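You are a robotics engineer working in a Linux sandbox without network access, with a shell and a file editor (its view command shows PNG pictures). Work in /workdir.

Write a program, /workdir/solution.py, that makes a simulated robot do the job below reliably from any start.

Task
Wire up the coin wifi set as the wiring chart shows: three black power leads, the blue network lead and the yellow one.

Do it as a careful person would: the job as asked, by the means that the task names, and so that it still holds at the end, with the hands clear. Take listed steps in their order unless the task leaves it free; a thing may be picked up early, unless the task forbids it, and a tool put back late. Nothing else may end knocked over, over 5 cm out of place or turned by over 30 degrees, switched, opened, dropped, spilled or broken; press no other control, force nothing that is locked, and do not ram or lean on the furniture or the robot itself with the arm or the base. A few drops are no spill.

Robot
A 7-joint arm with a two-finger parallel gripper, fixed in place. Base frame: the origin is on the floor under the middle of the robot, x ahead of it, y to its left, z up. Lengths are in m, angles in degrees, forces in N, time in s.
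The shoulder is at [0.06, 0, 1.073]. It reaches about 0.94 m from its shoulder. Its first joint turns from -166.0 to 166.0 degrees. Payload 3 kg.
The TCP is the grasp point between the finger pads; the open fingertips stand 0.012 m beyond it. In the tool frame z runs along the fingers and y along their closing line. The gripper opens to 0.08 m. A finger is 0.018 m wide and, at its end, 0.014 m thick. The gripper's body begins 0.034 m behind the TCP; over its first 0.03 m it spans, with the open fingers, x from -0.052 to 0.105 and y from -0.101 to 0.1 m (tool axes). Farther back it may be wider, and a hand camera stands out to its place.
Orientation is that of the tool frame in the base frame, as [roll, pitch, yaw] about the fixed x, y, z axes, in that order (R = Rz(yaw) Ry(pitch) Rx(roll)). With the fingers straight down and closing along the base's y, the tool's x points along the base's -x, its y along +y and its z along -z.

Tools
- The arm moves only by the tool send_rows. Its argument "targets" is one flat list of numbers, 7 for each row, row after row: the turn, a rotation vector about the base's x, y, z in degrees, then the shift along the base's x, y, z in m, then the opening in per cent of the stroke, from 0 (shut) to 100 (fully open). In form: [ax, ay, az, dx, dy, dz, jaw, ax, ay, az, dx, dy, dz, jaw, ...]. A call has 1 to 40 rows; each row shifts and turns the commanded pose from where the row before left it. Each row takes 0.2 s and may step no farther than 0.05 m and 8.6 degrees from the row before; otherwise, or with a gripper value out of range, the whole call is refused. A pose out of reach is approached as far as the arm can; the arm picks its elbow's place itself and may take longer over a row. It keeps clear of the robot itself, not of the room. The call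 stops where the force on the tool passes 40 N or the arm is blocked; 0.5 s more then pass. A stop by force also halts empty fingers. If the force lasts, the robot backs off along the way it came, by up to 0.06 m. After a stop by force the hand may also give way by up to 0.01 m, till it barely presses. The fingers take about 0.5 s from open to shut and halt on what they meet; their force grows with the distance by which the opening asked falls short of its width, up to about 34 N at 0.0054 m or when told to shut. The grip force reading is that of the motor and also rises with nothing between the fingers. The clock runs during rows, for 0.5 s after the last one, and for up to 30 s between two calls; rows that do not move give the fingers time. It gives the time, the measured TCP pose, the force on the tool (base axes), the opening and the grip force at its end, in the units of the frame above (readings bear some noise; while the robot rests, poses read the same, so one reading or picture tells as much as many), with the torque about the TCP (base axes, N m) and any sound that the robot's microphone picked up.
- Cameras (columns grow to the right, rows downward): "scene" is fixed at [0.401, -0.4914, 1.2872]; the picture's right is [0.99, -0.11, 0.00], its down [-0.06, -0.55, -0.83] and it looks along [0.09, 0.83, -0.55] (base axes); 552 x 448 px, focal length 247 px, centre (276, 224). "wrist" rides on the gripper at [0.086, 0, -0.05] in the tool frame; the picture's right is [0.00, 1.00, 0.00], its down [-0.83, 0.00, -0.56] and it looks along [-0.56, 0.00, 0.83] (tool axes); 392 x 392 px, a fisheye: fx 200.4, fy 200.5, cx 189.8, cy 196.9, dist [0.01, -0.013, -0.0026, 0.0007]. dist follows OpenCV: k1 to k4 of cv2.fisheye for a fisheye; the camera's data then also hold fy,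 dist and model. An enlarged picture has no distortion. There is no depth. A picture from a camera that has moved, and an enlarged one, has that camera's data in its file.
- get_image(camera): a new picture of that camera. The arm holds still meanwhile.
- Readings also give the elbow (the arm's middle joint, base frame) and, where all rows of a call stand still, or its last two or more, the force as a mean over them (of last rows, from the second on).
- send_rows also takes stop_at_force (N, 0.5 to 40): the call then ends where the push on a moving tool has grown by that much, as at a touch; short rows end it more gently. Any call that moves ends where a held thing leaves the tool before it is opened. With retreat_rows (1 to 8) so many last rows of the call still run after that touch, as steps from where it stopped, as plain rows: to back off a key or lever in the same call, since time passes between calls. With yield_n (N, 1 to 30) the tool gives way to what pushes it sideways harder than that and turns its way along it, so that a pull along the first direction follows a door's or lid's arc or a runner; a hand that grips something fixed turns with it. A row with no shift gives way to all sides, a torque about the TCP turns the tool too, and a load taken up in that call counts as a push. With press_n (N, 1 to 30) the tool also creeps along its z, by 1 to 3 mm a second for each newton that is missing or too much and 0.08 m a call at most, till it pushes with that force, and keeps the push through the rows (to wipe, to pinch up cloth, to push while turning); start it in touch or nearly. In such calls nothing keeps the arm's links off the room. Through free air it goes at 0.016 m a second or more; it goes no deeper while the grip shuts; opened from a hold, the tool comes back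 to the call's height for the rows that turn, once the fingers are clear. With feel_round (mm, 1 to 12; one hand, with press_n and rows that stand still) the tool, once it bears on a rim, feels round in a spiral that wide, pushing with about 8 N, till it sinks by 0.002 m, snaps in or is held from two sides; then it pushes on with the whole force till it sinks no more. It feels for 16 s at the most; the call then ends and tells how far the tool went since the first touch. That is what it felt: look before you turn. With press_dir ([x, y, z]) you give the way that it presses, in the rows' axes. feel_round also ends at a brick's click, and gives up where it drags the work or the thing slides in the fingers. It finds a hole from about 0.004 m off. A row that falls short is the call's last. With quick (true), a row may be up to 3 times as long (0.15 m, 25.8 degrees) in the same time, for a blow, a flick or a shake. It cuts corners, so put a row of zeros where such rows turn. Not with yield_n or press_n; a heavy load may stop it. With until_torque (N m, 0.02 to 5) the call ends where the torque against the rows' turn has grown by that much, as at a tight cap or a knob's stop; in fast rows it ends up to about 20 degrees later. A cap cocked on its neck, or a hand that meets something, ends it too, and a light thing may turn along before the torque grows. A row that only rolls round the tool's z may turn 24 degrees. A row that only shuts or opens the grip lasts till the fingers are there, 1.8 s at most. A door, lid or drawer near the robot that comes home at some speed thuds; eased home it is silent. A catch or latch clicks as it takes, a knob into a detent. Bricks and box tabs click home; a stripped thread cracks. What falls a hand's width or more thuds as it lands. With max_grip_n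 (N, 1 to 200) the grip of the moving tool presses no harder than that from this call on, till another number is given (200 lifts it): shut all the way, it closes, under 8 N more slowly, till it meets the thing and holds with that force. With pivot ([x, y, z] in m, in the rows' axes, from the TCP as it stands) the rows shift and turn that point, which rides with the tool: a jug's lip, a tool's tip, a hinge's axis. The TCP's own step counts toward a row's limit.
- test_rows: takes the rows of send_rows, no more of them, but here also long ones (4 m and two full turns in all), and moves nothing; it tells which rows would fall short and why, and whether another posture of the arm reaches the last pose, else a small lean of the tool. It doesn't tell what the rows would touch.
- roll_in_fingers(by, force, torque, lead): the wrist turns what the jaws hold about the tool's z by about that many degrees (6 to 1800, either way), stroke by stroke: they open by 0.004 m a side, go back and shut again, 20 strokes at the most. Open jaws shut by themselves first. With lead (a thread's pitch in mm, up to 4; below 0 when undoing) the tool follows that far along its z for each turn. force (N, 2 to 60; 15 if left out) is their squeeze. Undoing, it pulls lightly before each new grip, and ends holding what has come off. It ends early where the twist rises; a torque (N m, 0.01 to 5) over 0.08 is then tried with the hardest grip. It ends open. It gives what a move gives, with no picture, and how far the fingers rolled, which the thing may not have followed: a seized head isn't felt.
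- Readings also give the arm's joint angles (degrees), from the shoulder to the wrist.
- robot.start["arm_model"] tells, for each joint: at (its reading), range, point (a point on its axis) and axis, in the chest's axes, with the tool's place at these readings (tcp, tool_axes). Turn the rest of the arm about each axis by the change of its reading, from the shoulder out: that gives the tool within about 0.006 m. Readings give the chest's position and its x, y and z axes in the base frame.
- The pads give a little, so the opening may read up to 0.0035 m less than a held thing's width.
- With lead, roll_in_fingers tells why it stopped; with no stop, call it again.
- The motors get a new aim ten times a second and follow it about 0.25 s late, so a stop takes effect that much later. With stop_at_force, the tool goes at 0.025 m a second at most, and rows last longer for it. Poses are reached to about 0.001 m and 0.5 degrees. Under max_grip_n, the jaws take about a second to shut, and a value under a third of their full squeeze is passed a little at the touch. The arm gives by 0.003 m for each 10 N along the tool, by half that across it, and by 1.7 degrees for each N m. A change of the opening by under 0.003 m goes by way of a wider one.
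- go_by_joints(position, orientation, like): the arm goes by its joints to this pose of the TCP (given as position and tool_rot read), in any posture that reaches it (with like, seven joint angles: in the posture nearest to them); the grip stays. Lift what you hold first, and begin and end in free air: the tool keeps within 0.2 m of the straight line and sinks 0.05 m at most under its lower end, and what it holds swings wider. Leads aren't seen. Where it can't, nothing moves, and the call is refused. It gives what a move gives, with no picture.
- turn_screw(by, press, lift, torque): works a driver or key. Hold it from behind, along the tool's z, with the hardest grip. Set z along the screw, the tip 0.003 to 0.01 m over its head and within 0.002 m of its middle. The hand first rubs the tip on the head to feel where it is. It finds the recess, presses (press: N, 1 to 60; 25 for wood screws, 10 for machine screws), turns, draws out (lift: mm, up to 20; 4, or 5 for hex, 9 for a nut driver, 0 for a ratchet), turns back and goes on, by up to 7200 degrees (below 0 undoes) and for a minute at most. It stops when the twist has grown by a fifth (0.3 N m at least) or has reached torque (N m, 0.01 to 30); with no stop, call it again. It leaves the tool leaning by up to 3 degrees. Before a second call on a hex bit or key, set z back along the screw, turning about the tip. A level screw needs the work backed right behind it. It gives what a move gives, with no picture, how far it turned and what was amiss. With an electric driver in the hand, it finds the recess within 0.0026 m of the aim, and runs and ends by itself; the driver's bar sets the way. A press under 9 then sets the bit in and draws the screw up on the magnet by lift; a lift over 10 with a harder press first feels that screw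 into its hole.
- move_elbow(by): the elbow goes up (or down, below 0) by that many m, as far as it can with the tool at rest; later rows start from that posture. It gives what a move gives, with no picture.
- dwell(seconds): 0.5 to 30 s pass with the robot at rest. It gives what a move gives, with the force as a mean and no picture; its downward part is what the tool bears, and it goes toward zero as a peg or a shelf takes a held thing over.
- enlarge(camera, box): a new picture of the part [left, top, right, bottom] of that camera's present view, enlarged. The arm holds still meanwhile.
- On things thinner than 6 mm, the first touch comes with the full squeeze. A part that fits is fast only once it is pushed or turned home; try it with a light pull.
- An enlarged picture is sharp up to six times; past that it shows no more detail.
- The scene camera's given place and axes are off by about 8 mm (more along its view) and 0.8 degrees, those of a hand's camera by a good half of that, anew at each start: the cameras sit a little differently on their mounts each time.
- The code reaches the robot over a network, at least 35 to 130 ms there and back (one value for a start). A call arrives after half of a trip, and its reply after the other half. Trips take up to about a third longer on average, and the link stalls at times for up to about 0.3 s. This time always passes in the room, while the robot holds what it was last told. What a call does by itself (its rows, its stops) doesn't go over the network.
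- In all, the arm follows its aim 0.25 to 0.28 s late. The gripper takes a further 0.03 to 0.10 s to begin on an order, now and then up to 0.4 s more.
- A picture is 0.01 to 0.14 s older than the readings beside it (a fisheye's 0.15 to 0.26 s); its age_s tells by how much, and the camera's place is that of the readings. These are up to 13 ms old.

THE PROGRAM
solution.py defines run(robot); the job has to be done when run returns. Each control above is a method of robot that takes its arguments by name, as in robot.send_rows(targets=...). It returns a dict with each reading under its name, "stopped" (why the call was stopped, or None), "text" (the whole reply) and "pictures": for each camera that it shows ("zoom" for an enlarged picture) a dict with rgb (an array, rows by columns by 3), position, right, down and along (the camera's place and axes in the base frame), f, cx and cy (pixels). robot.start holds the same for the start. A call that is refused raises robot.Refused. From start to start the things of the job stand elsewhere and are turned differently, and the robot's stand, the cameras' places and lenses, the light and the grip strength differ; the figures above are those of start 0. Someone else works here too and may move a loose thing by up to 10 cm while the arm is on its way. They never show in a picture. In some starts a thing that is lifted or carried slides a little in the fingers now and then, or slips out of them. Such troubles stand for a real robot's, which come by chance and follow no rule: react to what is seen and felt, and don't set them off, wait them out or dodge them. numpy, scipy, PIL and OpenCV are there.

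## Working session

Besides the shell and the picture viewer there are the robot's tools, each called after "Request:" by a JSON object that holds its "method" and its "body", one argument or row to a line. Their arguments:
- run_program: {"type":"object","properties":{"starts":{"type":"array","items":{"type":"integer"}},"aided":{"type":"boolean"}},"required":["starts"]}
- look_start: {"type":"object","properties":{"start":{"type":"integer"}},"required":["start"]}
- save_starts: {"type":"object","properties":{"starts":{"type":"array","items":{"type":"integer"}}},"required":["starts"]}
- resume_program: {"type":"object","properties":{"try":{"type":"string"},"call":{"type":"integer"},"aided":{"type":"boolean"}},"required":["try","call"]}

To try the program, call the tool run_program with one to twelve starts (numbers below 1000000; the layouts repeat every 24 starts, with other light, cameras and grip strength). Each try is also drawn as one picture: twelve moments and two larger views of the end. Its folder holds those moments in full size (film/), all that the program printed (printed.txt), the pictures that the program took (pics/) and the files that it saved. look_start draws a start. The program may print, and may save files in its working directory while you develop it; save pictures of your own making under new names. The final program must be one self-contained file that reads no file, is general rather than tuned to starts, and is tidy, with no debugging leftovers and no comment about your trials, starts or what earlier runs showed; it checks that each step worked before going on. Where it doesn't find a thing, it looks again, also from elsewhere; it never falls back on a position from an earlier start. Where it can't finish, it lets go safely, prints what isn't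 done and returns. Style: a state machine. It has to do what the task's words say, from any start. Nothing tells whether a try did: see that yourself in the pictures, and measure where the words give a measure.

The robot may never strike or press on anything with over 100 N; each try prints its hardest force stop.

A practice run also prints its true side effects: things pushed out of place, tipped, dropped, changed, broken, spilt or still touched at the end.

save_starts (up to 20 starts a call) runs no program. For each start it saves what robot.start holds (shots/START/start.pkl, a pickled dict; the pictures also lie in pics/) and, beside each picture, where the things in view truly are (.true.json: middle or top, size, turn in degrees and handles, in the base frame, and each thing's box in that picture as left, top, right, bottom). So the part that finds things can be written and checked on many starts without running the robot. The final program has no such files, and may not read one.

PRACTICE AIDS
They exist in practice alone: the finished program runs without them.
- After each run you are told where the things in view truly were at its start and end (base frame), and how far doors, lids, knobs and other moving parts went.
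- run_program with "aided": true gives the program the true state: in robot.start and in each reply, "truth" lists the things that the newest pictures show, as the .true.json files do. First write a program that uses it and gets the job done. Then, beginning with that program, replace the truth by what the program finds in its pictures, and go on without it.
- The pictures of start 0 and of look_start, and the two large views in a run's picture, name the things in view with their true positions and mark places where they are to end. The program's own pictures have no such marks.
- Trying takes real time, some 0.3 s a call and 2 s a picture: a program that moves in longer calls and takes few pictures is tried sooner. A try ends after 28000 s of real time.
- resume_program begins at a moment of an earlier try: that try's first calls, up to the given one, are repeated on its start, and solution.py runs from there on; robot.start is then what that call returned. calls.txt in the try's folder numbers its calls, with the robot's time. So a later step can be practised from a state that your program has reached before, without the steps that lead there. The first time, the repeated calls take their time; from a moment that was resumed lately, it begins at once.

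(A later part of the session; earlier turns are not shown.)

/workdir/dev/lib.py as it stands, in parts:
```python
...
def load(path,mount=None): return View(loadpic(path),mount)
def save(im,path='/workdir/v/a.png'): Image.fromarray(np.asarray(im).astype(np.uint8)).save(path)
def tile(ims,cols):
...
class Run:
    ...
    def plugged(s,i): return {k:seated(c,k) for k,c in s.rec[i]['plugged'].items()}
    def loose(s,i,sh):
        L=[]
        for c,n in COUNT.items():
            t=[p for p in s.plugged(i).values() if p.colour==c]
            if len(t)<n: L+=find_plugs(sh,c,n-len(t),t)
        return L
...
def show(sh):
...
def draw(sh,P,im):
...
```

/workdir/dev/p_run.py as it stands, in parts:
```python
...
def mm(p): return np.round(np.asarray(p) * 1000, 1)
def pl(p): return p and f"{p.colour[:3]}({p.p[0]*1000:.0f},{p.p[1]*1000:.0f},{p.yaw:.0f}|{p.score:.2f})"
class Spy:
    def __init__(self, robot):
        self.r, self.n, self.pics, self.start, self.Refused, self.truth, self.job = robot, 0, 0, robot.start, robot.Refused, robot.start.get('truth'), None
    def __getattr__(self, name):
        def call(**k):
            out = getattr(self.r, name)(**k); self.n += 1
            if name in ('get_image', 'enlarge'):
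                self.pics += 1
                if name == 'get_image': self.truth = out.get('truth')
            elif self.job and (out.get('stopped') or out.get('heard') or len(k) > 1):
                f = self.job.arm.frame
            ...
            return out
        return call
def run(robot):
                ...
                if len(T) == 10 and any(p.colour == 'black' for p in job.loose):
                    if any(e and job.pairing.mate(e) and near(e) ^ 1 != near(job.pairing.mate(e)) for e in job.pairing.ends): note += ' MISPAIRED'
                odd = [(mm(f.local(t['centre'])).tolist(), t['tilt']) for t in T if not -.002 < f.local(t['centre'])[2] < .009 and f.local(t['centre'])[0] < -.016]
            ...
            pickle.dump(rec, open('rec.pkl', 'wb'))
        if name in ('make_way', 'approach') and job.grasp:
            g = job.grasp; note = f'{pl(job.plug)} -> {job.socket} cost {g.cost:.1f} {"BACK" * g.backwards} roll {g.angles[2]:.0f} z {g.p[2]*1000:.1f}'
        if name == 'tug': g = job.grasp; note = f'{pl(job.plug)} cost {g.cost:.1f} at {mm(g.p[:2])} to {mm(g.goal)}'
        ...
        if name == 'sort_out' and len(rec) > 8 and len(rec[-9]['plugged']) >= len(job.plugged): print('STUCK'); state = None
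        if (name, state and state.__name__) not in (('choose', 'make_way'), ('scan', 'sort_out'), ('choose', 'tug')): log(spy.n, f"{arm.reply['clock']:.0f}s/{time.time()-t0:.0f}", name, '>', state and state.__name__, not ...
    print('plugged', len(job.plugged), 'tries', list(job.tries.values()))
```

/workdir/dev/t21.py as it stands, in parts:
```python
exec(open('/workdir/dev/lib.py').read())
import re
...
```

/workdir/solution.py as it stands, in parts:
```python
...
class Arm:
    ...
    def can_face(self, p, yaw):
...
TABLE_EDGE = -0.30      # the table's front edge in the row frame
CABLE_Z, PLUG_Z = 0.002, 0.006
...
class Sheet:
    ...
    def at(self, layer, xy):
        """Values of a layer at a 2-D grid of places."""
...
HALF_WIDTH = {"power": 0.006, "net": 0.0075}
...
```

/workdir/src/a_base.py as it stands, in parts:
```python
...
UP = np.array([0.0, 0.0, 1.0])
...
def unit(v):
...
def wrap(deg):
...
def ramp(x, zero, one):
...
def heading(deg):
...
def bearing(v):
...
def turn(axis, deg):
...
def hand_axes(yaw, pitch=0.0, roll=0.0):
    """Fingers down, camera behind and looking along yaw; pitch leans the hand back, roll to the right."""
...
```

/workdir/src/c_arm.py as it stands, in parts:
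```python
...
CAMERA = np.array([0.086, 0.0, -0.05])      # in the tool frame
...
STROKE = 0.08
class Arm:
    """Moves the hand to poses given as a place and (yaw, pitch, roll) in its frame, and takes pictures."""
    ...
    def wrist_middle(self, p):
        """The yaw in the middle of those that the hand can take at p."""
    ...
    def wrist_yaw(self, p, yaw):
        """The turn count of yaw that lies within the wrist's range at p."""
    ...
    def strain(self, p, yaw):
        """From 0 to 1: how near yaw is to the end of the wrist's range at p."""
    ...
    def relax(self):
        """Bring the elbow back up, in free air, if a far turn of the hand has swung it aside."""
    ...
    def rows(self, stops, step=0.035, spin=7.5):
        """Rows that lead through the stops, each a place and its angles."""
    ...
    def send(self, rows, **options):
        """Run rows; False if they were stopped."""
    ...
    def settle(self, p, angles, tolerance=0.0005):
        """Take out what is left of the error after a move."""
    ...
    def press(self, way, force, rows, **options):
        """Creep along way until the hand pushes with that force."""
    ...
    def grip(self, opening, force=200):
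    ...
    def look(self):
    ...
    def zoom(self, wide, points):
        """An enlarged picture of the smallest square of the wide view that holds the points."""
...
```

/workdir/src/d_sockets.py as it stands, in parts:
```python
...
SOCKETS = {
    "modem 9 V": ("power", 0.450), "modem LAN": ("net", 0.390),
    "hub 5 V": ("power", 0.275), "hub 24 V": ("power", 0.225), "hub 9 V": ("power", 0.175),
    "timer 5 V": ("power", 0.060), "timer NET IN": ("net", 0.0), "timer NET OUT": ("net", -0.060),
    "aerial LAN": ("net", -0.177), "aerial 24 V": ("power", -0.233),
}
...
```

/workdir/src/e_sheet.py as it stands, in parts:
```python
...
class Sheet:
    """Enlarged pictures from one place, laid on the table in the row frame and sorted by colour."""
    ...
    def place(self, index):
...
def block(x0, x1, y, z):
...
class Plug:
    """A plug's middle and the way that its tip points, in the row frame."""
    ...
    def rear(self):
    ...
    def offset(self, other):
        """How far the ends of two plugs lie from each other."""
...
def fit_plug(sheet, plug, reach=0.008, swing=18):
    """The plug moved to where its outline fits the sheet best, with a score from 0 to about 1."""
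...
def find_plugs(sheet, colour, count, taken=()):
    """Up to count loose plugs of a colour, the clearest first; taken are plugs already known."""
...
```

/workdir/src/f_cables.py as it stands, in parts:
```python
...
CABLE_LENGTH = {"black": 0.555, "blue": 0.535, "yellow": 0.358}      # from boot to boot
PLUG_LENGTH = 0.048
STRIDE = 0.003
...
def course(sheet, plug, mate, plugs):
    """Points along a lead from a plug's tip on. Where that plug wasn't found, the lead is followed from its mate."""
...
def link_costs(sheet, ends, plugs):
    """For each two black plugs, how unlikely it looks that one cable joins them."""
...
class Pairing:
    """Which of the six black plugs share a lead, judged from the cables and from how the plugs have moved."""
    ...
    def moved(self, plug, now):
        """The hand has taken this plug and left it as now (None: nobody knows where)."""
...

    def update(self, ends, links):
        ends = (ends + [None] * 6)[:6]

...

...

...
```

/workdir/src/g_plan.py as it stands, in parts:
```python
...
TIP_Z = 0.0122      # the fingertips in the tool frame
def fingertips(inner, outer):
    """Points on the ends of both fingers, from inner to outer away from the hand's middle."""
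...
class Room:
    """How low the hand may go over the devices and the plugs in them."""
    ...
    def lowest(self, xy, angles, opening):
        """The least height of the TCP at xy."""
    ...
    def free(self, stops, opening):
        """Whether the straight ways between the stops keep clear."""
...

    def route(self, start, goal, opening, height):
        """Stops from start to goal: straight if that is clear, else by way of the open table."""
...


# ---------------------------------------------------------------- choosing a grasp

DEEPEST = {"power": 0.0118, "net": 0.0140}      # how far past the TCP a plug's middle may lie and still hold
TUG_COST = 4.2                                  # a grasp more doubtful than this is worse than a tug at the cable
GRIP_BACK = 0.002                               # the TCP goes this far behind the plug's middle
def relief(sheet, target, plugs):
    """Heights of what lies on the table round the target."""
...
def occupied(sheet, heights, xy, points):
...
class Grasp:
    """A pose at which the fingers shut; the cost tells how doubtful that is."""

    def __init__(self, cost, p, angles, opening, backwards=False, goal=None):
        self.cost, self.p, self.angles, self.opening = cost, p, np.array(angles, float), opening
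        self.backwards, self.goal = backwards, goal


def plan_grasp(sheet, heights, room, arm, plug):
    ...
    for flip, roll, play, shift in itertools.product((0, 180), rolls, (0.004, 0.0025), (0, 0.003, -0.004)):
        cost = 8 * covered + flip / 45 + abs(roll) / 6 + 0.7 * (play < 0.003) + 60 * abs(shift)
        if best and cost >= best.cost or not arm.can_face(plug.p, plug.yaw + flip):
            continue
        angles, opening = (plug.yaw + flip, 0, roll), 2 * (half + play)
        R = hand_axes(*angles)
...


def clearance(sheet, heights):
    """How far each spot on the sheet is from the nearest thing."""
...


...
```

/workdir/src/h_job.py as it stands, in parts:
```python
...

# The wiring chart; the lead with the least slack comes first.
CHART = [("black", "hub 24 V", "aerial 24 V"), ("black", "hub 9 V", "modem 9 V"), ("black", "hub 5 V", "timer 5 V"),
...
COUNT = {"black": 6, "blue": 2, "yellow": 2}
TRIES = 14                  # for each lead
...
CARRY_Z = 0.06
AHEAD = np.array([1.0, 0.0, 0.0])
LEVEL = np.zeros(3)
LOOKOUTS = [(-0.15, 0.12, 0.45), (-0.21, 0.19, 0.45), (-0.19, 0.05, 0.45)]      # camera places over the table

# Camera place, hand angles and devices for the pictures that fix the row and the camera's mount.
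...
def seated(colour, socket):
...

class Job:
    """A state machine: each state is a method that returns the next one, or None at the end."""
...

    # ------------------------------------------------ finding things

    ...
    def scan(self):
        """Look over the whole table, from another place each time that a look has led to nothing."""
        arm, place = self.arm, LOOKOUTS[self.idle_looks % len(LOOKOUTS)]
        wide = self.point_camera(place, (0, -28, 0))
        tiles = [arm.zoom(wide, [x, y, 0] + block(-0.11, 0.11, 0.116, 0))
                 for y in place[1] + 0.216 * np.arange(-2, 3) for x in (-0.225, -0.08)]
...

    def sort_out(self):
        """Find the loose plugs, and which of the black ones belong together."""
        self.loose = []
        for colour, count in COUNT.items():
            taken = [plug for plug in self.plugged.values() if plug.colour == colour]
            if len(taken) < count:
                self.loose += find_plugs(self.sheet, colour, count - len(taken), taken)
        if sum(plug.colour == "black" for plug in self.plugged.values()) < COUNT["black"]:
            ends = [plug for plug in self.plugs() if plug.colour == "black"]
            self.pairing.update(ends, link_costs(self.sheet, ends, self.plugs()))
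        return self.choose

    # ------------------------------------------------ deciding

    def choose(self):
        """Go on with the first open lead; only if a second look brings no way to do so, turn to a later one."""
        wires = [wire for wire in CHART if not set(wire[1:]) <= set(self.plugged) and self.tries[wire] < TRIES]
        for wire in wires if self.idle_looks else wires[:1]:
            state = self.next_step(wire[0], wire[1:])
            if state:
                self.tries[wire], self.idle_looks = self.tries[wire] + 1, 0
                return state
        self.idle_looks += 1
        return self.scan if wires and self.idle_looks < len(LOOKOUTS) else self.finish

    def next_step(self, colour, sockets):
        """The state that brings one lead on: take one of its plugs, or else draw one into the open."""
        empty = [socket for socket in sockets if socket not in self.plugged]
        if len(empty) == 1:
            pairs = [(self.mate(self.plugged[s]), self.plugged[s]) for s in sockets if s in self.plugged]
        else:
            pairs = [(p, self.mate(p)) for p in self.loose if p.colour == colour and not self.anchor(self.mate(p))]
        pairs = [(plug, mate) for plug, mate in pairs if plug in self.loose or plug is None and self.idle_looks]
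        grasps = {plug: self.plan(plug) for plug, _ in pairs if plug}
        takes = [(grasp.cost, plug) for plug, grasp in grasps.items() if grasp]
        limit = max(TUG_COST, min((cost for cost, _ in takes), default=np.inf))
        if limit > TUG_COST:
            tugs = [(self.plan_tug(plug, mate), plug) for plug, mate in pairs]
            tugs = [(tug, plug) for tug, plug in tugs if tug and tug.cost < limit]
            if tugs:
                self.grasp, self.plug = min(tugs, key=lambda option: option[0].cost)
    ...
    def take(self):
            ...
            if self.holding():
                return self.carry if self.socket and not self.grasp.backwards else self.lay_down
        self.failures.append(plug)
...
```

```bash
cd /workdir && python3 - <<'EOF'
s=open('src/g_plan.py').read()
a=s.index('    def route('); b=s.index('# ---------------------------------------------------------------- choosing a grasp')
s=s[:a]+'''    def route(self, start, goal, opening, height, arch):
        """Stops from start to goal: straight if that is clear, else by way of the open table."""
        (p, a), (q, b) = ((np.array(place, float), np.array(angles, float)) for place, angles in (start, goal))
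        for x, z in itertools.product((1.0, -0.09, -0.14), (height, 0.11, 0.2)):
            over_p, over_q = (np.r_[s[:2], max(s[2], z)] for s in (p, q))
            out_p, out_q = (np.r_[min(s[0], x), s[1:]] for s in (over_p, over_q))
            rise = min(0.35 * np.linalg.norm(out_q - out_p), arch) * UP
            bow = [(out_p + t * (out_q - out_p) + rise, a + t * (b - a)) for t in (0.25, 0.75) if arch]
            stops = [(p, a), (over_p, a), (out_p, a), *bow, (out_q, b), (over_q, b), (q, b)]
            if self.free(stops, opening):
                break
        return [s for before, s in zip(stops, stops[1:]) if not all(map(np.allclose, before, s))] or [(q, b)]


'''+s[b:]
s=s.replace('''TUG_COST = 4.2                                  # a grasp more doubtful than this is worse than a tug at the cable''','''PINCH_COST = 4.2                                # a grasp more doubtful than this is worse than a pinch of the cable''')
s=s.replace('''    def __init__(self, cost, p, angles, opening, backwards=False, goal=None):
        self.cost, self.p, self.angles, self.opening = cost, p, np.array(angles, float), opening
        self.backwards, self.goal = backwards, goal
''','''    def __init__(self, cost, p, angles, opening, backwards=False):
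        self.cost, self.p, self.angles, self.opening = cost, p, np.array(angles, float), opening
        self.backwards = backwards
''')
s=s.replace('''        cost = 8 * covered + flip / 45 + abs(roll) / 6 + 0.7 * (play < 0.003) + 60 * abs(shift)
        if best and cost >= best.cost or not arm.can_face(plug.p, plug.yaw + flip):
''','''        cost = 8 * covered + flip / 45 + abs(roll) / 6 + 0.7 * (play < 0.003) + 60 * abs(shift)
        cost += arm.strain(plug.p, plug.yaw + flip)
        if best and cost >= best.cost:
''')
a=s.index('def clearance(')
s=s[:a]+'''def pinch_at(sheet, heights, room, arm, colour, xy, yaw):
    """A grasp of the cable at xy, where it runs along yaw towards its plug; None if the fingers have no room."""
    along = xy + np.linspace(-0.009, 0.009, 7)[:, None] * heading(yaw)[:2]
    if sheet.at(sheet.ink[colour], along[None]).min() < 0.5 or xy[0] < TABLE_EDGE + 0.012:
        return None
    if any(np.linalg.norm(xy - plug.rear()[:2] + [0.02, 0]) < 0.03 for plug in room.plugged):
        return None
    if occupied(sheet, heights, xy, fingertips(0.006, 0.022) @ hand_axes(yaw).T):
        return None
    flips = [flip for flip in (0, 180) if room.lowest(xy, (yaw + flip, 0, 0), 0.014) < TIP_Z]
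    if not flips:
        return None
    flip = min(flips, key=lambda flip: abs(wrap(yaw + flip - arm.wrist_middle(xy))))
    return Grasp(PINCH_COST, np.r_[xy, TIP_Z + 0.0006], (yaw + flip, 0, 0), 0.014, backwards=flip > 0)


def fit_cable(sheet, colour, xy, yaw):
    """The nearest place and yaw at which a cable runs through about xy."""
    along = np.linspace(-0.012, 0.012, 13)[:, None, None] * [1, 0] + np.linspace(-0.002, 0.002, 5)[:, None] * [0, 1]
    guesses = [(xy + side * heading(yaw + 90)[:2], yaw + swing)
               for side in np.arange(-0.01, 0.0101, 0.0005) for swing in range(-21, 22, 3)]
    fit = np.array([sheet.at(sheet.ink[colour], p + along @ turn(UP, a)[:2, :2].T).mean() for p, a in guesses])
    best = np.average([np.r_[p, a] for p, a in guesses], axis=0, weights=np.maximum(fit - fit.max() + 0.03, 0))
    return best[:2], best[2]


# ---------------------------------------------------------------- where leads come to lie

class Leg:
    """Half of a lead, which lies folded in the middle, as it will run from a socket; the pull is how far the fold moves."""

    def __init__(self, ends, socket):
        self.fold, self.stub = fold(ends), np.array([-0.08, SOCKETS[socket][1]])
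        self.pull = max(np.linalg.norm(self.fold - self.stub) - CABLE_LENGTH[ends[0].colour] / 2 + 0.045, 0)
        self.line = np.vstack([np.linspace(self.stub + [0.06, 0], self.stub, 8),
                               np.linspace(self.stub, self.fold + self.pull * unit(self.stub - self.fold), 30)])

    def covers(self, plug):
        """From 0 to 1: how surely the leg comes to lie on a plug."""
        return ramp(np.linalg.norm(self.line - plug.p[:2], axis=1).min(), 0.045, 0.015)

    def swing(self, plug):
        return abs(wrap(bearing(plug.p[:2] - self.fold) - bearing(self.stub - self.fold)))


def fold(ends):
    """About where a lead doubles back, going by its loose plugs."""
    return np.mean([(plug.rear() - (CABLE_LENGTH[plug.colour] / 2 - 0.017) * heading(plug.yaw))[:2] for plug in ends], axis=0)


def plan_landing(sheet, heights, plug, pivot, radius, anchor, others, shunned):
    """The plug as it would lie on a free place, its cable swung about the pivot and kept off the other plugs."""
    x, y = np.meshgrid(np.arange(-0.27, -0.105, 0.01), np.arange(-0.34, 0.6, 0.01))
    spots = np.c_[x.ravel(), y.ravel()]
    body = spots + np.linspace(-0.025, 0.025, 5)[:, None, None] * unit(spots - pivot)
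    space = cv2.distanceTransform(((heights < 0.001) & (sheet.seen > 0)).view(np.uint8), cv2.DIST_L2, 3) * sheet.res
    cost = 100 * np.maximum(0.035 - sheet.at(space, body).min(0), 0)
    cost += 50 * np.maximum(np.maximum(spots[:, 0] + 0.13, -0.245 - spots[:, 0]), 0)
    cost += 3 * np.linalg.norm(spots - plug.p[:2], axis=1) + 12 * abs(np.linalg.norm(spots - pivot, axis=1) - radius)
    cost += 100 * np.maximum(0.04 - np.linalg.norm(spots - plug.p[:2], axis=1), 0)
    if anchor:
        cost += 100 * np.maximum(np.linalg.norm(spots - anchor.p[:2], axis=1) - CABLE_LENGTH[plug.colour] + 0.06, 0)
    for other in others:
        cost += 1.5 * ramp(np.linalg.norm(np.linspace(pivot, spots, 20) - other.p[:2], axis=2).min(0), 0.035, 0.015)
    if len(shunned):
        cost += 2 * ramp(cKDTree(shunned).query(spots)[0], 0.06, 0.02)
    spot = spots[cost.argmin()]
    return Plug(plug.colour, np.r_[spot, PLUG_Z], bearing(spot - pivot))
'''
open('src/g_plan.py','w').write(s)

s=open('src/f_cables.py').read()
a=s.index('    def update(self, ends, links):')
s=s[:a]+'''    def update(self, sheet, plugs):
        """Match the plugs with those of the last look; where that leaves a doubt, follow the cables."""
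        found = [plug for plug in plugs if plug.colour == "black"]
        ends = (found + [None] * 6)[:6]

        def apart(old, new):
            return np.array([[a.offset(b) if a and b else np.nan for b in new] for a in old])

        if self.ends is None:
            beside = np.nan_to_num(np.clip((apart(ends, ends) - 0.05) / 0.015, 0, 5), nan=3)
            cost = beside[range(6), self.WAYS].sum(1) / 2
        else:
            shift, cost = apart(self.ends, ends), np.full(len(self.WAYS), np.inf)
            dragged, disturbed = (np.nan_to_num((shift > 0.004) * np.minimum(base + shift / scale, top), nan=4)
                                  for base, scale, top in ((1, 0.08, 5), (3, 0.025, 9)))
            same = (self.WAYS[:, self.ORDERS][:, None] == self.ORDERS[:, self.WAYS].swapaxes(0, 1)).all(3)
            for k, way in enumerate(self.WAYS):
                move = np.where(np.isin(way, self.handled)[:, None], dragged, disturbed)
                total = self.cost[k] + move[range(6), self.ORDERS].sum(1)
                cost = np.minimum(cost, np.where(same[:, k], total, np.inf).min(1))
        if np.sort(cost)[1] < cost.min() + 12:
            seen = link_costs(sheet, found, plugs)[range(6), self.WAYS].sum(1) / 2
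            cost = cost + np.maximum(seen - seen.min() - 3, 0)
        self.ends, self.handled, self.cost = ends, [], np.minimum(cost - cost.min(), 25)

    def pairs(self):
        return [(self.ends[i], self.ends[j]) for i, j in enumerate(self.WAYS[self.cost.argmin()]) if i < j]
'''
open('src/f_cables.py','w').write(s)

s=open('src/h_job.py').read()
a=s.index('# The wiring chart'); b=s.index('TRIES =')
s=s[:a]+'''# The wiring chart: the two sockets of each lead, by its colour.
CHART = {"black": [("hub 24 V", "aerial 24 V"), ("hub 9 V", "modem 9 V"), ("hub 5 V", "timer 5 V")],
         "blue": [("modem LAN", "timer NET IN")], "yellow": [("timer NET OUT", "aerial LAN")]}
'''+s[b:]
s=s.replace('''LOOKOUTS = [(-0.15, 0.12, 0.45), (-0.21, 0.19, 0.45), (-0.19, 0.05, 0.45)]      # camera places over the table
''','''
# Camera place and hand pitch for a look over the whole table.
LOOKOUTS = [((-0.15, 0.12, 0.45), -26), ((-0.21, 0.19, 0.45), -19), ((-0.19, 0.05, 0.45), -21)]
''')
a=s.index('class Job:'); b=s.index('    # ------------------------------------------------ finding things')
s=s[:a]+'''class Step:
    """One thing to do with a lead: the state that begins it, the plug, its mate and where the plug is to go."""

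    def __init__(self, cost, state, plug, mate, grasp, socket=None, line=None):
        self.cost, self.state, self.plug, self.mate = cost, state, plug, mate
        self.grasp, self.socket, self.line = grasp, socket, line
        self.shunned = np.zeros((0, 2))


class Job:
    """A state machine: each state is a method that returns the next one, or None at the end."""

    def __init__(self, robot):
        self.arm, self.pairing = Arm(robot), Pairing()
        self.plugged, self.loose = {}, []           # plugs by their socket, and those on the table
        self.doubtful, self.felt = [], set()        # sockets to be checked by touch, and those that were
        self.failures, self.pinches = [], []        # plugs that could not be taken, and spots that were pinched
        self.tries, self.idle_looks = {wire: 0 for wires in CHART.values() for wire in wires}, 0
        self.sheet = self.step = self.held = None

    # ------------------------------------------------ helpers

    def room(self, *more):
        return Room([*self.plugged.values(), *more])

    def plugs(self):
        return [*self.plugged.values(), *self.loose]

    def pairs(self, colour):
        """The two plugs of each lead of a colour; None stands for one that isn't seen."""
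        if colour == "black":
            return self.pairing.pairs()
        return [([plug for plug in self.plugs() if plug.colour == colour] + [None, None])[:2]]

    def anchor(self, mate):
        return mate if mate in self.plugged.values() else None

    def empty(self, wire):
        return [socket for socket in wire if socket not in self.plugged]

    def plan_grasp(self, plug, room=None):
        grasp = plan_grasp(self.sheet, relief(self.sheet, plug, self.plugs()), room or self.room(), self.arm, plug)
        if grasp:
            grasp.cost += PINCH_COST * sum(old.offset(plug) < 0.01 for old in self.failures)
        return grasp

    def plan_pinch(self, plug, mate):
        """A step that moves a plug by its cable, pinched as near to the plug as the fingers have room; or None."""
        line, heights = course(self.sheet, plug, mate, self.plugs()), relief(self.sheet, plug, self.plugs())
        colour, room, best = (plug or mate).colour, self.room(), None
        for k in range(int((PLUG_LENGTH + 0.018) / STRIDE), min(len(line) - 4, int(0.75 * CABLE_LENGTH[colour] / STRIDE))):
            cost = 15 * (k * STRIDE - PLUG_LENGTH) + 3 * sum(np.linalg.norm(line[k] - old) < 0.02 for old in self.pinches)
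            if not best or PINCH_COST + cost < best.grasp.cost:
                grasp = pinch_at(self.sheet, heights, room, self.arm, colour, line[k], bearing(line[k - 3] - line[k + 3]))
                if grasp:
                    grasp.cost += cost
                    best = Step(0.9, self.pinch, plug or Plug(colour, np.r_[line[8], PLUG_Z], 0), mate, grasp, line=line)
        return best

    def plan_landing(self, pivot, radius):
        """Where the plug of this step is best laid down, out of the way of the leads that come before its own."""
        step, shunned = self.step, [self.step.shunned]
        for colour in itertools.takewhile(step.plug.colour.__ne__, CHART):
            for a, b in filter(self.empty, CHART[colour]):
                shunned += [np.linspace([x, SOCKETS[a][1]], [x, SOCKETS[b][1]], 20) for x in (-0.1, -0.14, -0.18)]
        others = [plug for plug in self.loose if plug is not step.plug]
        heights = relief(self.sheet, step.plug, self.plugs())
        return plan_landing(self.sheet, heights, step.plug, pivot, radius, self.anchor(step.mate), others, np.vstack(shunned))

    def travel(self, p, angles, height=0.085, arch=0.0, step=0.035, **options):
        arm = self.arm
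        angles = np.r_[arm.wrist_yaw(p, angles[0]), angles[1:]]
        stops = self.room().route((arm.p, arm.angles), (p, angles), arm.opening, height, arch)
        return arm.send(arm.rows(stops, step), **options) and np.linalg.norm(arm.p - p) < 0.01

    def carry_to(self, p, yaw, **options):
        """Take what is held there in an arch, so that its cable swings over the other leads."""
        return self.travel(p, (yaw, 0, 0), CARRY_Z, 0.2 * CABLE_LENGTH[self.step.plug.colour], 0.02, **options)

    def point_camera(self, place, angles):
        self.travel(np.array(place) - hand_axes(*angles) @ CAMERA, angles)
        if self.arm.p[2] > 0.3:
            self.arm.relax()
        return self.arm.look()

    def close_up(self, grasp):
        """A sheet of the table round a grasp, seen from just above it."""
        arm, room, angles = self.arm, self.room(), np.array([grasp.angles[0], 0, 0])
        arm.opening = grasp.opening
        for ahead in (0.045, 0.02, 0.0):
            p = np.r_[(grasp.p + ahead * heading(angles[0]))[:2], 0.085]
            if room.lowest(p, angles, arm.opening) < 0.07:
                break
        self.travel(p, angles)
        view = arm.zoom(arm.look(), np.r_[grasp.p[:2], PLUG_Z] + block(-0.05, 0.05, 0.05, 0) @ turn(UP, angles[0]).T)
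        return Sheet([view], arm.frame, grasp.p[:2] - 0.07, grasp.p[:2] + 0.07, 0.0004)

    def come_down(self, grasp):
        """Lower the open fingers into a grasp; False if something is in the way."""
        arm, above = self.arm, grasp.p + 0.014 * UP
        arm.opening, angles = grasp.opening, np.r_[arm.wrist_yaw(above, grasp.angles[0]), grasp.angles[1:]]
        if not (self.travel(above + 0.012 * UP, angles, height=0.07) and arm.settle(above, angles)):
            return False
        if abs(arm.angles - angles).max() > 3:
            return False
        if arm.move(grasp.p, angles, step=0.0012, stop_at_force=3) and np.linalg.norm(grasp.p - arm.p) > 0.0006:
            arm.move(grasp.p, angles, stop_at_force=3)
        reached = arm.p[2] < grasp.p[2] + 0.0018
        if reached and (arm.stopped or arm.force[2] > 2):
            arm.move(arm.p + 0.0007 * UP)
        return reached

    def shut_on_plug(self):
        """Shut lightly, and squeeze only if the plug alone is between the fingers."""
        for force in (8, 200):
            self.arm.grip(0, force)
            if not -0.003 < self.arm.gap - 2 * HALF_WIDTH[self.step.plug.kind] < 0.0012:
                return False
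        return True

    def holding(self):
        return self.arm.gap > 0.007

    def let_go(self, opening):
        """Open so far, rise clear of the devices and open fully, so that nothing rides along."""
        arm = self.arm
        arm.grip(opening)
        arm.move(np.r_[arm.p[:2], max(arm.p[2], 0.075)], step=0.012)
        arm.grip(STROKE)

'''+s[b:]
s=s.replace('''        arm, place = self.arm, LOOKOUTS[self.idle_looks % len(LOOKOUTS)]
        wide = self.point_camera(place, (0, -28, 0))
''','''        arm, (place, pitch) = self.arm, LOOKOUTS[self.idle_looks % len(LOOKOUTS)]
        wide = self.point_camera(place, (0, pitch, 0))
''')
a=s.index('    def sort_out(self):')
s=s[:a]+'''    def sort_out(self):
        """Find the loose plugs, and which of the black ones belong together."""
        self.loose = []
        for colour, wires in CHART.items():
            taken = [plug for plug in self.plugged.values() if plug.colour == colour]
            if len(taken) < 2 * len(wires):
                self.loose += find_plugs(self.sheet, colour, 2 * len(wires) - len(taken), taken)
        if any(map(self.empty, CHART["black"])):
            self.pairing.update(self.sheet, self.plugs())
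        return self.choose

    # ------------------------------------------------ deciding

    def choose(self):
        """Go on with the first colour that is open; only if a second look brings no way to do so, turn to a later one."""
        colours = [c for c, wires in CHART.items() if any(self.empty(w) and self.tries[w] < TRIES for w in wires)]
        for colour in colours if self.idle_looks else colours[:1]:
            steps = [(step, wire) for pair, wire in self.share_out(colour) for step in self.steps(pair, wire)]
            if steps:
                self.step, wire = min(steps, key=lambda option: option[0].cost)
                self.tries[wire], self.idle_looks = self.tries[wire] + 1, 0
                return self.step.state
        self.idle_looks += 1
        return self.scan if colours and self.idle_looks < len(LOOKOUTS) else self.finish

    def share_out(self, colour):
        """Give each lead of a colour the two sockets that it reaches with the least dragging."""
        def misfit(pair, wire):
            inside = {socket for socket, plug in self.plugged.items() if plug in pair}
            ends = [plug for plug in pair if plug in self.loose]
            if inside or not ends:
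                return 10 * len(inside - set(wire))
            near, far = sorted(Leg(ends, socket).pull for socket in wire)
            return 3 * near + far

        pairs = self.pairs(colour)
        return zip(pairs, min(itertools.permutations(CHART[colour]), key=lambda wires: sum(map(misfit, pairs, wires))))

    def steps(self, pair, wire):
        """The ways to bring one lead on: to plug in one of its ends, or else to bring one into the open."""
        ends = [(plug, mate) for plug, mate in (pair, pair[::-1]) if plug in self.loose or mate and not plug and self.idle_looks]
        if not self.empty(wire) or self.tries[wire] >= TRIES:
            return []
        takes = [(plug, mate, self.plan_grasp(plug)) for plug, mate in ends if plug]
        takes = [take for take in takes if take[2]]
        limit = max(PINCH_COST, min((grasp.cost for _, _, grasp in takes), default=np.inf))
        if limit > PINCH_COST:
            pinches = [step for step in itertools.starmap(self.plan_pinch, ends) if step and step.grasp.cost < limit]
            if pinches:
                return [min(pinches, key=lambda step: step.grasp.cost)]
        return [Step(0.15 * grasp.cost + self.harm(plug, mate, socket), self.make_way, plug, mate, grasp, socket)
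                for plug, mate, grasp in takes if grasp.cost <= limit for socket in self.empty(wire)]

    def harm(self, plug, mate, socket):
        """How much plugging this in would cover or drag the plugs that are still loose."""
        leg = Leg([p for p in (plug, mate) if p in self.loose], socket)
        cost = sum(leg.covers(p) * (1.5 if p.colour == plug.colour else 0.4) for p in self.loose if p is not plug)
        if mate in self.loose:
            return cost + 0.5 + 15 * leg.pull + 0.5 * (leg.swing(plug) > leg.swing(mate)) - 5 * (plug.p[0] - mate.p[0])
        return cost if mate else cost + 3

    def make_way(self):
        """First lay aside any plug that the next one would shut in by the devices."""
        step = self.step
        leg = Leg([p for p in (step.plug, step.mate) if p in self.loose], step.socket)
        pairs = [pair for colour in CHART for pair in self.pairs(colour)]
        ends = [(plug, mate) for pair in pairs for plug, mate in (pair, pair[::-1]) if plug in self.loose and plug is not step.plug]
        for plug, mate in sorted(ends, key=lambda end: end[0].p[0]):
            if plug.p[0] > -0.11 and abs(plug.p[1] - leg.stub[1]) < 0.08 and leg.covers(plug) > 0.4:
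                grasp = self.plan_grasp(plug)
                if grasp and grasp.cost < 8:
                    self.step = Step(0, None, plug, mate, grasp)
                    self.step.shunned = leg.line
                    break
        return self.approach

    # ------------------------------------------------ moving a plug by its cable

    def pinch(self):
        """Look at the cable from close by, and pinch it lightly."""
        arm, step = self.arm, self.step
        self.pinches.append(step.grasp.p[:2])
        sheet, flip = self.close_up(step.grasp), 180 * step.grasp.backwards
        xy, yaw = fit_cable(sheet, step.plug.colour, step.grasp.p[:2], step.grasp.angles[0] - flip)
        grasp = pinch_at(sheet, relief(sheet, None, []), self.room(), arm, step.plug.colour, xy, yaw)
        if not grasp:
            return self.choose
        step.grasp = grasp
        if self.come_down(grasp):
            arm.grip(0.002)
            if 0.0024 < arm.gap < 0.005:
                return self.shift
        self.let_go(0.016)
        return self.scan

    def shift(self):
        """Draw the plug out backwards and up, and lay it on a free place."""
        arm, step, line = self.arm, self.step, self.step.line
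        k = np.linalg.norm(line - arm.p[:2], axis=1).argmin()
        ahead, pivot, yaw = k * STRIDE - PLUG_LENGTH / 2, line[:k + 60][-1], arm.angles[0] - 180 * step.grasp.backwards
        laid = self.plan_landing(pivot, ahead + np.linalg.norm(line[k] - pivot))
        height, angles = 0.04 + 0.9 * min(ahead, 0.3), (laid.yaw + 180 * step.grasp.backwards, 0, 0)
        end = laid.p - ahead * heading(laid.yaw) + 0.011 * UP
        top = np.r_[(laid.p - min(ahead, 0.05) * heading(laid.yaw))[:2], height]
        back = arm.p - 0.035 * heading(yaw) + 0.035 * UP
        back[0] = min(back[0], max(arm.p[0], -0.11))
        done = (arm.move(back, step=0.005, stop_at_force=5) and self.travel(top, angles, height, step=0.01, stop_at_force=5)
                and self.room().free([(arm.p, arm.angles), (end, arm.angles)], arm.opening)
                and arm.move(end, step=0.01, stop_at_force=4))
        if not done:
            arm.move(np.r_[arm.p[:2], max(0.02, self.room().lowest(arm.p, arm.angles, 0.02))], step=0.01, stop_at_force=4)
        self.pairing.moved(step.plug, laid if done else None)
        self.let_go(0.016)
        return self.scan

    # ------------------------------------------------ moving a plug by its body

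    def approach(self):
        """Look at the plug again from close by, and plan its grasp from that."""
        step, plug = self.step, self.step.plug
        sheet = self.close_up(step.grasp)
        seen = fit_plug(sheet, plug, 0.011, 12)
        if seen.score < 0.3 or seen.offset(plug) > 0.013:
            self.failures.append(plug)
            return self.scan
        others = [Plug(p.colour, p.p + seen.p - plug.p, p.yaw) for p in self.plugs() if p is not plug]
        grasp = plan_grasp(sheet, relief(sheet, seen, [seen, *others]), self.room(), self.arm, seen)
        if not grasp or grasp.cost > max(step.grasp.cost + 3, PINCH_COST):
            self.failures.append(plug)
            return self.choose
        plug.p, plug.yaw, step.grasp = seen.p, seen.yaw, grasp
        return self.take

    def take(self):
        arm, step, plug = self.arm, self.step, self.step.plug
        self.pairing.moved(plug, plug)
        if self.come_down(step.grasp) and self.shut_on_plug():
            self.held = np.array([(plug.p - arm.p) @ heading(plug.yaw), 0, (plug.p[2] - arm.p[2]) / -arm.R[2, 2]])
            arm.move(np.r_[arm.p[:2], 0.035], step=0.006)
            if self.holding():
                return self.carry if step.socket and not step.grasp.backwards else self.lay_down
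        self.failures.append(plug)
        self.let_go(step.grasp.opening)
        return self.scan

    def carry(self):
        arm, before = self.arm, seated(self.step.plug.colour, self.step.socket).p - self.held - 0.02 * AHEAD
        if self.carry_to(np.r_[-0.075, before[1], CARRY_Z], 0):
            if arm.move(before, LEVEL, step=0.008) and arm.settle(before, LEVEL) and self.holding():
                return self.insert
        return self.lay_down

    def insert(self):
        """Push the plug in, feeling for the hole if need be, until it snaps home."""
        arm, snaps = self.arm, self.arm.heard.count("snap")
        arm.move(arm.p + 0.027 * AHEAD, step=0.0015, stop_at_force=16)
        for spiral in (4, 7):
            if arm.heard.count("snap") == snaps and self.holding():
                arm.press(AHEAD, 18, 10, feel_round=spiral)
        return self.try_hold if arm.heard.count("snap") > snaps else self.withdraw

    def try_hold(self):
        """A plug that is home stands a light pull."""
        arm, step, x = self.arm, self.step, self.arm.p[0]
        arm.press(-AHEAD, 3, 5)
        if arm.p[0] < x - 0.005 or not self.holding():
            return self.withdraw
        arm.move(arm.p + 0.008 * AHEAD, step=0.001, stop_at_force=14)
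        self.plugged[step.socket] = seated(step.plug.colour, step.socket)
        self.pairing.moved(step.plug, self.plugged[step.socket])
        self.let_go(2 * HALF_WIDTH[step.plug.kind] + 0.008)
        return self.check_socket if self.doubtful else self.scan

    def withdraw(self):
        self.arm.move(np.r_[-0.05, self.arm.p[1:]], step=0.005)
        return self.lay_down

    def lay_down(self):
        """Put the plug on a free place, from where it can be taken afresh."""
        arm, step, plug, flip = self.arm, self.step, self.step.plug, 180 * self.step.grasp.backwards
        if self.holding():
            pivot = fold([plug])
            laid = self.plan_landing(pivot, np.linalg.norm(plug.p[:2] - pivot))
            self.carry_to(laid.p + 0.03 * UP, laid.yaw + flip)
        if self.holding():
            arm.move(np.r_[arm.p[:2], PLUG_Z + 0.001 - self.held[2]], step=0.002, stop_at_force=3)
        laid = Plug(plug.colour, np.r_[arm.p[:2], PLUG_Z], arm.angles[0] + flip)
        self.pairing.moved(plug, laid if self.holding() else None)
        self.let_go(0.024)
        return self.scan

    def check_socket(self):
        """Feel for a plug that may have been pulled out, and push it home if it is there."""
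        arm, socket, self.held = self.arm, self.doubtful.pop(), np.array([0.004, 0, -0.007])
        plug = self.plugged.pop(socket)
        grasp = Grasp(0, plug.p - self.held, LEVEL, 2 * HALF_WIDTH[plug.kind] + 0.01)
        mate = next((a if b is plug else b for a, b in self.pairs(plug.colour) if plug in (a, b)), None)
        self.step = Step(0, None, plug, mate, grasp, socket)
        self.felt.add(socket)
        reached = self.come_down(grasp)
        if reached and self.shut_on_plug():
            arm.move(arm.p + 0.01 * AHEAD, step=0.001, stop_at_force=14)
            return self.try_hold
        if not reached or self.holding():
            self.plugged[socket] = plug
        else:
            self.pairing.moved(plug, None)
        self.let_go(grasp.opening)
        return self.check_socket if self.doubtful else self.scan

    def finish(self):
        for colour, wires in CHART.items():
            for a, b in filter(self.empty, wires):
                print(f"Not done: the {colour} lead from {a} to {b}.")


def run(robot):
    state = Job(robot).find_devices
    while state:
        state = state()
'''
open('src/h_job.py','w').write(s)

s=open('dev/p_run.py').read()
s=s.replace("if any(e and job.pairing.mate(e) and near(e) ^ 1 != near(job.pairing.mate(e)) for e in job.pairing.ends)","if any(a and b and near(a) ^ 1 != near(b) for a, b in job.pairing.pairs())")
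s=s.replace('''        if name in ('make_way', 'approach') and job.grasp:
            g = job.grasp; note = f'{pl(job.plug)} -> {job.socket} cost''','''        if name in ('make_way', 'approach'):
            g = job.step.grasp; note = f'{pl(job.step.plug)} -> {job.step.socket} cost''')
s=s.replace('''if name == 'tug': g = job.grasp; note = f'{pl(job.plug)} cost {g.cost:.1f} at {mm(g.p[:2])} to {mm(g.goal)}\'''','''if name == 'pinch': g = job.step.grasp; note = f'{pl(job.step.plug)} s {np.linalg.norm(job.step.line - g.p[:2], axis=1).argmin() * 3 - 48} at {mm(g.p[:2])} gap {arm.gap}'
        if name in ('shift', 'lay_down'): note = f'to {pl(LAID[-1]) if LAID else None} at {mm(arm.p[:2])}\'''')
s=s.replace("('choose', 'tug')","('choose', 'pinch')")
s=s.replace("class Spy:","""LAID = []; _pl = plan_landing
def plan_landing(*a): LAID.append(_pl(*a)); return LAID[-1]
class Spy:""")
open('dev/p_run.py','w').write(s)
s=open('dev/lib.py').read()
s=s.replace("for c,n in COUNT.items():","for c,n in dict(black=6,blue=2,yellow=2).items():")
open('dev/lib.py','w').write(s)
EOF
cat > dev/t22.py <<'EOF'
# offline: what would the job choose at these scans?
exec(open('/workdir/dev/lib.py').read())
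class FakeArm(Arm):
    def __init__(s,row): s.frame=row
def drawline(sh,im,line,c,w=1):
    cv2.polylines(im,[np.round((line-sh.lo)/sh.res).astype(np.int32)[:,::-1].copy()],False,c,w,cv2.LINE_AA)
def fake(r):
    st=pickle.load(open('/workdir/shots/0/start.pkl','rb'))
    job=Job(type('R',(),dict(start=st))); job.arm=FakeArm(r.row); return job
if __name__=='__main__':
    r=Run(sys.argv[1]); ims=[]
    for c in sys.argv[2:]:
        i=[k for k,x in enumerate(r.rec) if x['call']==int(c)][0]; job=fake(r); sh=job.sheet=r.sheet(i); job.plugged=r.plugged(i)
        t=time.time(); job.sort_out()
        if job.pairing.ends is None: job.pairing.update(sh,job.plugs())
        print('--',c,' '.join(map(pl,job.loose)))
        im=draw(sh,job.loose,show(sh))
        for colour in CHART:
            for pair,wire in job.share_out(colour):
                for s in job.steps(pair,wire): print('  ',f'{s.cost:.2f}',s.state.__name__,pl(s.plug),s.socket,f'{s.grasp.cost:.1f}')
        st=job.choose()
        if st==job.make_way:
            s=job.step; drawline(sh,im,Leg([p for p in (s.plug,s.mate) if p in job.loose],s.socket).line,(0,200,0),2); job.make_way(); s=job.step
            print('=>',pl(s.plug),s.socket)
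            if not s.socket or s.grasp.backwards:
                pv=fold([s.plug]); l=job.plan_landing(pv,np.linalg.norm(s.plug.p[:2]-pv)); draw(sh,[l],im); drawline(sh,im,np.array([pv,l.p[:2]]),(255,0,0))
        elif st==job.pinch:
            s=job.step; k=np.linalg.norm(s.line-s.grasp.p[:2],axis=1).argmin(); pv=s.line[:k+60][-1]
            l=job.plan_landing(pv,k*STRIDE-.024+np.linalg.norm(s.line[k]-pv)); draw(sh,[l],im); drawline(sh,im,np.array([pv,l.p[:2]]),(255,0,0)); drawline(sh,im,s.line,(0,200,0))
            for q in fingertips(.007,.021)@hand_axes(*s.grasp.angles).T+s.grasp.p: cv2.circle(im,tuple(int(v) for v in ((q[:2]-sh.lo)/sh.res)[::-1]),0,(255,0,0))
            print('=> pinch',pl(s.plug),k*3-48)
        print(f'{time.time()-t:.1f}s'); ims.append(cv2.resize(im[::-1,::-1][:,100:-100],None,fx=.6,fy=.6,interpolation=cv2.INTER_AREA))
    save(tile(ims,2 if len(ims)>1 else 1))
EOF
python3 dev/t22.py 014_start27 44 86 353 395 504 631 && cp v/a.png v/b.png && python3 dev/t22.py 014_start34 44 122 163 332
```

```text
-- 44 bla(-46,187,-108|0.69) bla(-89,100,74|0.68) bla(-84,200,-108|0.66) bla(-128,110,74|0.65) bla(-226,149,-88|0.59) bla(-266,147,-88|0.57) blu(-130,268,-81|0.88) blu(-170,262,-82|0.87) yel(-56,-16,103|0.87) yel(-95,-25,103|0.85)
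   1.30 make_way bla(-46,187,-108|0.69) hub 5 V 3.3
   5.17 make_way bla(-46,187,-108|0.69) timer 5 V 3.3
   1.10 make_way bla(-84,200,-108|0.66) hub 5 V 2.7
   7.13 make_way bla(-84,200,-108|0.66) timer 5 V 2.7
   7.07 make_way bla(-89,100,74|0.68) hub 24 V 2.0
   0.61 make_way bla(-89,100,74|0.68) aerial 24 V 2.0
   6.21 make_way bla(-128,110,74|0.65) hub 24 V 0.1
   1.20 make_way bla(-128,110,74|0.65) aerial 24 V 0.1
   5.19 make_way bla(-226,149,-88|0.59) hub 9 V 0.2
   0.33 make_way bla(-226,149,-88|0.59) modem 9 V 0.2
   6.10 make_way bla(-266,147,-88|0.57) hub 9 V 0.3
   1.25 make_way bla(-266,147,-88|0.57) modem 9 V 0.3
   0.33 make_way blu(-130,268,-81|0.88) modem LAN 0.2
   6.57 make_way blu(-130,268,-81|0.88) timer NET IN 0.2
   1.23 make_way blu(-170,262,-82|0.87) modem LAN 0.2
   7.48 make_way blu(-170,262,-82|0.87) timer NET IN 0.2
   1.78 make_way yel(-56,-16,103|0.87) timer NET OUT 2.8
   1.22 make_way yel(-56,-16,103|0.87) aerial LAN 2.8
   1.20 make_way yel(-95,-25,103|0.85) timer NET OUT 1.7
   0.95 make_way yel(-95,-25,103|0.85) aerial LAN 1.7
=> bla(-226,149,-88|0.59) modem 9 V
6.7s
-- 86 bla(-46,187,-108|0.67) bla(-84,200,-108|0.66) bla(-226,149,-88|0.60) bla(-266,147,-88|0.60) bla(-144,47,60|0.58) blu(-170,262,-82|0.87) blu(-130,268,-81|0.87) yel(-56,-16,103|0.87) yel(-95,-25,103|0.85)
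   1.87 make_way bla(-144,47,60|0.58) hub 24 V 0.1
   1.30 make_way bla(-46,187,-108|0.67) hub 5 V 3.3
   3.90 make_way bla(-46,187,-108|0.67) timer 5 V 3.3
   1.10 make_way bla(-84,200,-108|0.66) hub 5 V 2.7
   5.85 make_way bla(-84,200,-108|0.66) timer 5 V 2.7
   5.19 make_way bla(-226,149,-88|0.60) hub 9 V 0.2
   0.33 make_way bla(-226,149,-88|0.60) modem 9 V 0.2
   6.10 make_way bla(-266,147,-88|0.60) hub 9 V 0.3
   1.25 make_way bla(-266,147,-88|0.60) modem 9 V 0.3
   1.24 make_way blu(-170,262,-82|0.87) modem LAN 0.2
   6.80 make_way blu(-170,262,-82|0.87) timer NET IN 0.2
   0.33 make_way blu(-130,268,-81|0.87) modem LAN 0.2
   5.90 make_way blu(-130,268,-81|0.87) timer NET IN 0.2
   1.79 make_way yel(-56,-16,103|0.87) timer NET OUT 2.8
   1.22 make_way yel(-56,-16,103|0.87) aerial LAN 2.8
   1.20 make_way yel(-95,-25,103|0.85) timer NET OUT 1.7
   0.95 make_way yel(-95,-25,103|0.85) aerial LAN 1.7
=> bla(-226,149,-88|0.60) modem 9 V
8.2s
-- 353 blu(-108,281,-73|0.90) blu(-170,262,-82|0.87) yel(-56,-16,103|0.88) yel(-95,-26,103|0.85)
   0.56 make_way blu(-108,281,-73|0.90) modem LAN 2.4
   6.56 make_way blu(-108,281,-73|0.90) timer NET IN 2.4
   1.35 make_way blu(-170,262,-82|0.87) modem LAN 0.3
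   6.36 make_way blu(-170,262,-82|0.87) timer NET IN 0.3
   1.80 make_way yel(-56,-16,103|0.88) timer NET OUT 2.8
   1.22 make_way yel(-56,-16,103|0.88) aerial LAN 2.8
   1.21 make_way yel(-95,-26,103|0.85) timer NET OUT 1.7
   0.95 make_way yel(-95,-26,103|0.85) aerial LAN 1.7
=> blu(-108,281,-73|0.90) modem LAN
5.1s
-- 395 blu(-171,269,-69|0.85) yel(-56,-16,103|0.87) yel(-95,-25,103|0.85)
   0.61 make_way blu(-171,269,-69|0.85) timer NET IN 0.1
   1.79 make_way yel(-56,-16,103|0.87) timer NET OUT 2.8
   1.22 make_way yel(-56,-16,103|0.87) aerial LAN 2.8
   1.21 make_way yel(-95,-25,103|0.85) timer NET OUT 1.7
   0.95 make_way yel(-95,-25,103|0.85) aerial LAN 1.7
=> yel(-95,-25,103|0.85) None
5.0s
-- 504 yel(-116,35,72|0.81) yel(-99,10,48|0.76)
   0.90 pinch yel(-99,10,48|0.76) None 5.5
=> pinch yel(-99,10,48|0.76) 87
6.2s
-- 631 yel(-164,-207,83|0.70) yel(-180,-233,117|0.62)
   0.90 pinch yel(-180,-233,117|0.62) None 4.8
=> pinch yel(-180,-233,117|0.62) 42
6.4s
-- 44 bla(-16,129,-76|0.73) bla(-55,121,-77|0.70) bla(-141,130,95|0.64) bla(-183,126,92|0.60) bla(-274,107,-67|0.55) bla(-244,131,-61|0.52) blu(-166,250,-97|0.88) blu(-129,250,-92|0.88) yel(-95,32,58|0.98) yel(-61,1,73|0.94)
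   1.13 make_way bla(-55,121,-77|0.70) hub 9 V 2.7
   1.60 make_way bla(-55,121,-77|0.70) modem 9 V 2.7
   3.11 make_way bla(-141,130,95|0.64) hub 24 V 0.1
   0.30 make_way bla(-141,130,95|0.64) aerial 24 V 0.1
   4.05 make_way bla(-183,126,92|0.60) hub 24 V 0.1
   1.22 make_way bla(-183,126,92|0.60) aerial 24 V 0.1
   2.53 make_way bla(-274,107,-67|0.55) hub 5 V 0.1
   6.75 make_way bla(-274,107,-67|0.55) timer 5 V 0.1
   1.73 make_way bla(-244,131,-61|0.52) hub 5 V 0.1
   5.95 make_way bla(-244,131,-61|0.52) timer 5 V 0.1
   1.23 make_way blu(-166,250,-97|0.88) modem LAN 0.3
   6.88 make_way blu(-166,250,-97|0.88) timer NET IN 0.3
   0.33 make_way blu(-129,250,-92|0.88) modem LAN 0.1
   5.77 make_way blu(-129,250,-92|0.88) timer NET IN 0.1
   1.42 make_way yel(-95,32,58|0.98) timer NET OUT 1.7
   1.42 make_way yel(-95,32,58|0.98) aerial LAN 1.7
   0.73 make_way yel(-61,1,73|0.94) timer NET OUT 2.7
   0.73 make_way yel(-61,1,73|0.94) aerial LAN 2.7
=> bla(-141,130,95|0.64) aerial 24 V
7.4s
-- 122 bla(-16,129,-76|0.75) bla(-55,121,-77|0.65) bla(-279,106,-68|0.49) bla(-258,142,-44|0.46) blu(-129,250,-92|0.88) blu(-166,251,-98|0.87) yel(-56,85,31|0.99) yel(-28,32,4|0.94)
   1.13 make_way bla(-55,121,-77|0.65) hub 9 V 2.7
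   1.60 make_way bla(-55,121,-77|0.65) modem 9 V 2.7
   3.07 make_way bla(-279,106,-68|0.49) hub 5 V 0.1
   4.91 make_way bla(-279,106,-68|0.49) timer 5 V 0.1
   2.36 make_way bla(-258,142,-44|0.46) hub 5 V 0.1
   4.20 make_way bla(-258,142,-44|0.46) timer 5 V 0.1
   0.33 make_way blu(-129,250,-92|0.88) modem LAN 0.1
   5.33 make_way blu(-129,250,-92|0.88) timer NET IN 0.1
   1.24 make_way blu(-166,251,-98|0.87) modem LAN 0.3
   6.42 make_way blu(-166,251,-98|0.87) timer NET IN 0.3
   1.68 make_way yel(-56,85,31|0.99) timer NET OUT 2.3
   2.84 make_way yel(-56,85,31|0.99) aerial LAN 2.3
   0.62 make_way yel(-28,32,4|0.94) timer NET OUT 0.3
   1.77 make_way yel(-28,32,4|0.94) aerial LAN 0.3
=> bla(-55,121,-77|0.65) hub 9 V
6.9s
-- 163 bla(-16,129,-76|0.74) bla(-51,122,-74|0.65) bla(-72,153,-63|0.44) blu(-166,251,-97|0.88) blu(-129,250,-92|0.87) yel(-55,85,32|0.98) yel(-28,33,4|0.94)
   0.90 pinch bla(-72,153,-63|0.44) None 7.1
   0.90 pinch bla(-51,122,-74|0.65) None 7.6
   1.23 make_way blu(-166,251,-97|0.88) modem LAN 0.3
   6.69 make_way blu(-166,251,-97|0.88) timer NET IN 0.3
   0.33 make_way blu(-129,250,-92|0.87) modem LAN 0.1
   5.58 make_way blu(-129,250,-92|0.87) timer NET IN 0.1
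   1.68 make_way yel(-55,85,32|0.98) timer NET OUT 2.3
   2.84 make_way yel(-55,85,32|0.98) aerial LAN 2.3
   0.61 make_way yel(-28,33,4|0.94) timer NET OUT 0.3
   1.76 make_way yel(-28,33,4|0.94) aerial LAN 0.3
=> pinch bla(-72,153,-63|0.44) 195
11.5s
-- 332 bla(-36,119,-70|0.64) bla(-99,133,57|0.52) blu(-105,302,34|0.92) yel(-56,81,31|0.98) yel(-28,33,3|0.96)
   0.40 make_way bla(-36,119,-70|0.64) modem 9 V 2.7
   3.51 make_way bla(-99,133,57|0.52) hub 5 V 2.7
   3.96 make_way bla(-99,133,57|0.52) timer 5 V 2.7
   0.90 pinch blu(-105,302,34|0.92) None 4.5
   1.69 make_way yel(-56,81,31|0.98) timer NET OUT 2.3
   2.85 make_way yel(-56,81,31|0.98) aerial LAN 2.3
   0.62 make_way yel(-28,33,3|0.96) timer NET OUT 0.3
   1.78 make_way yel(-28,33,3|0.96) aerial LAN 0.3
=> bla(-36,119,-70|0.64) modem 9 V
9.2s
```

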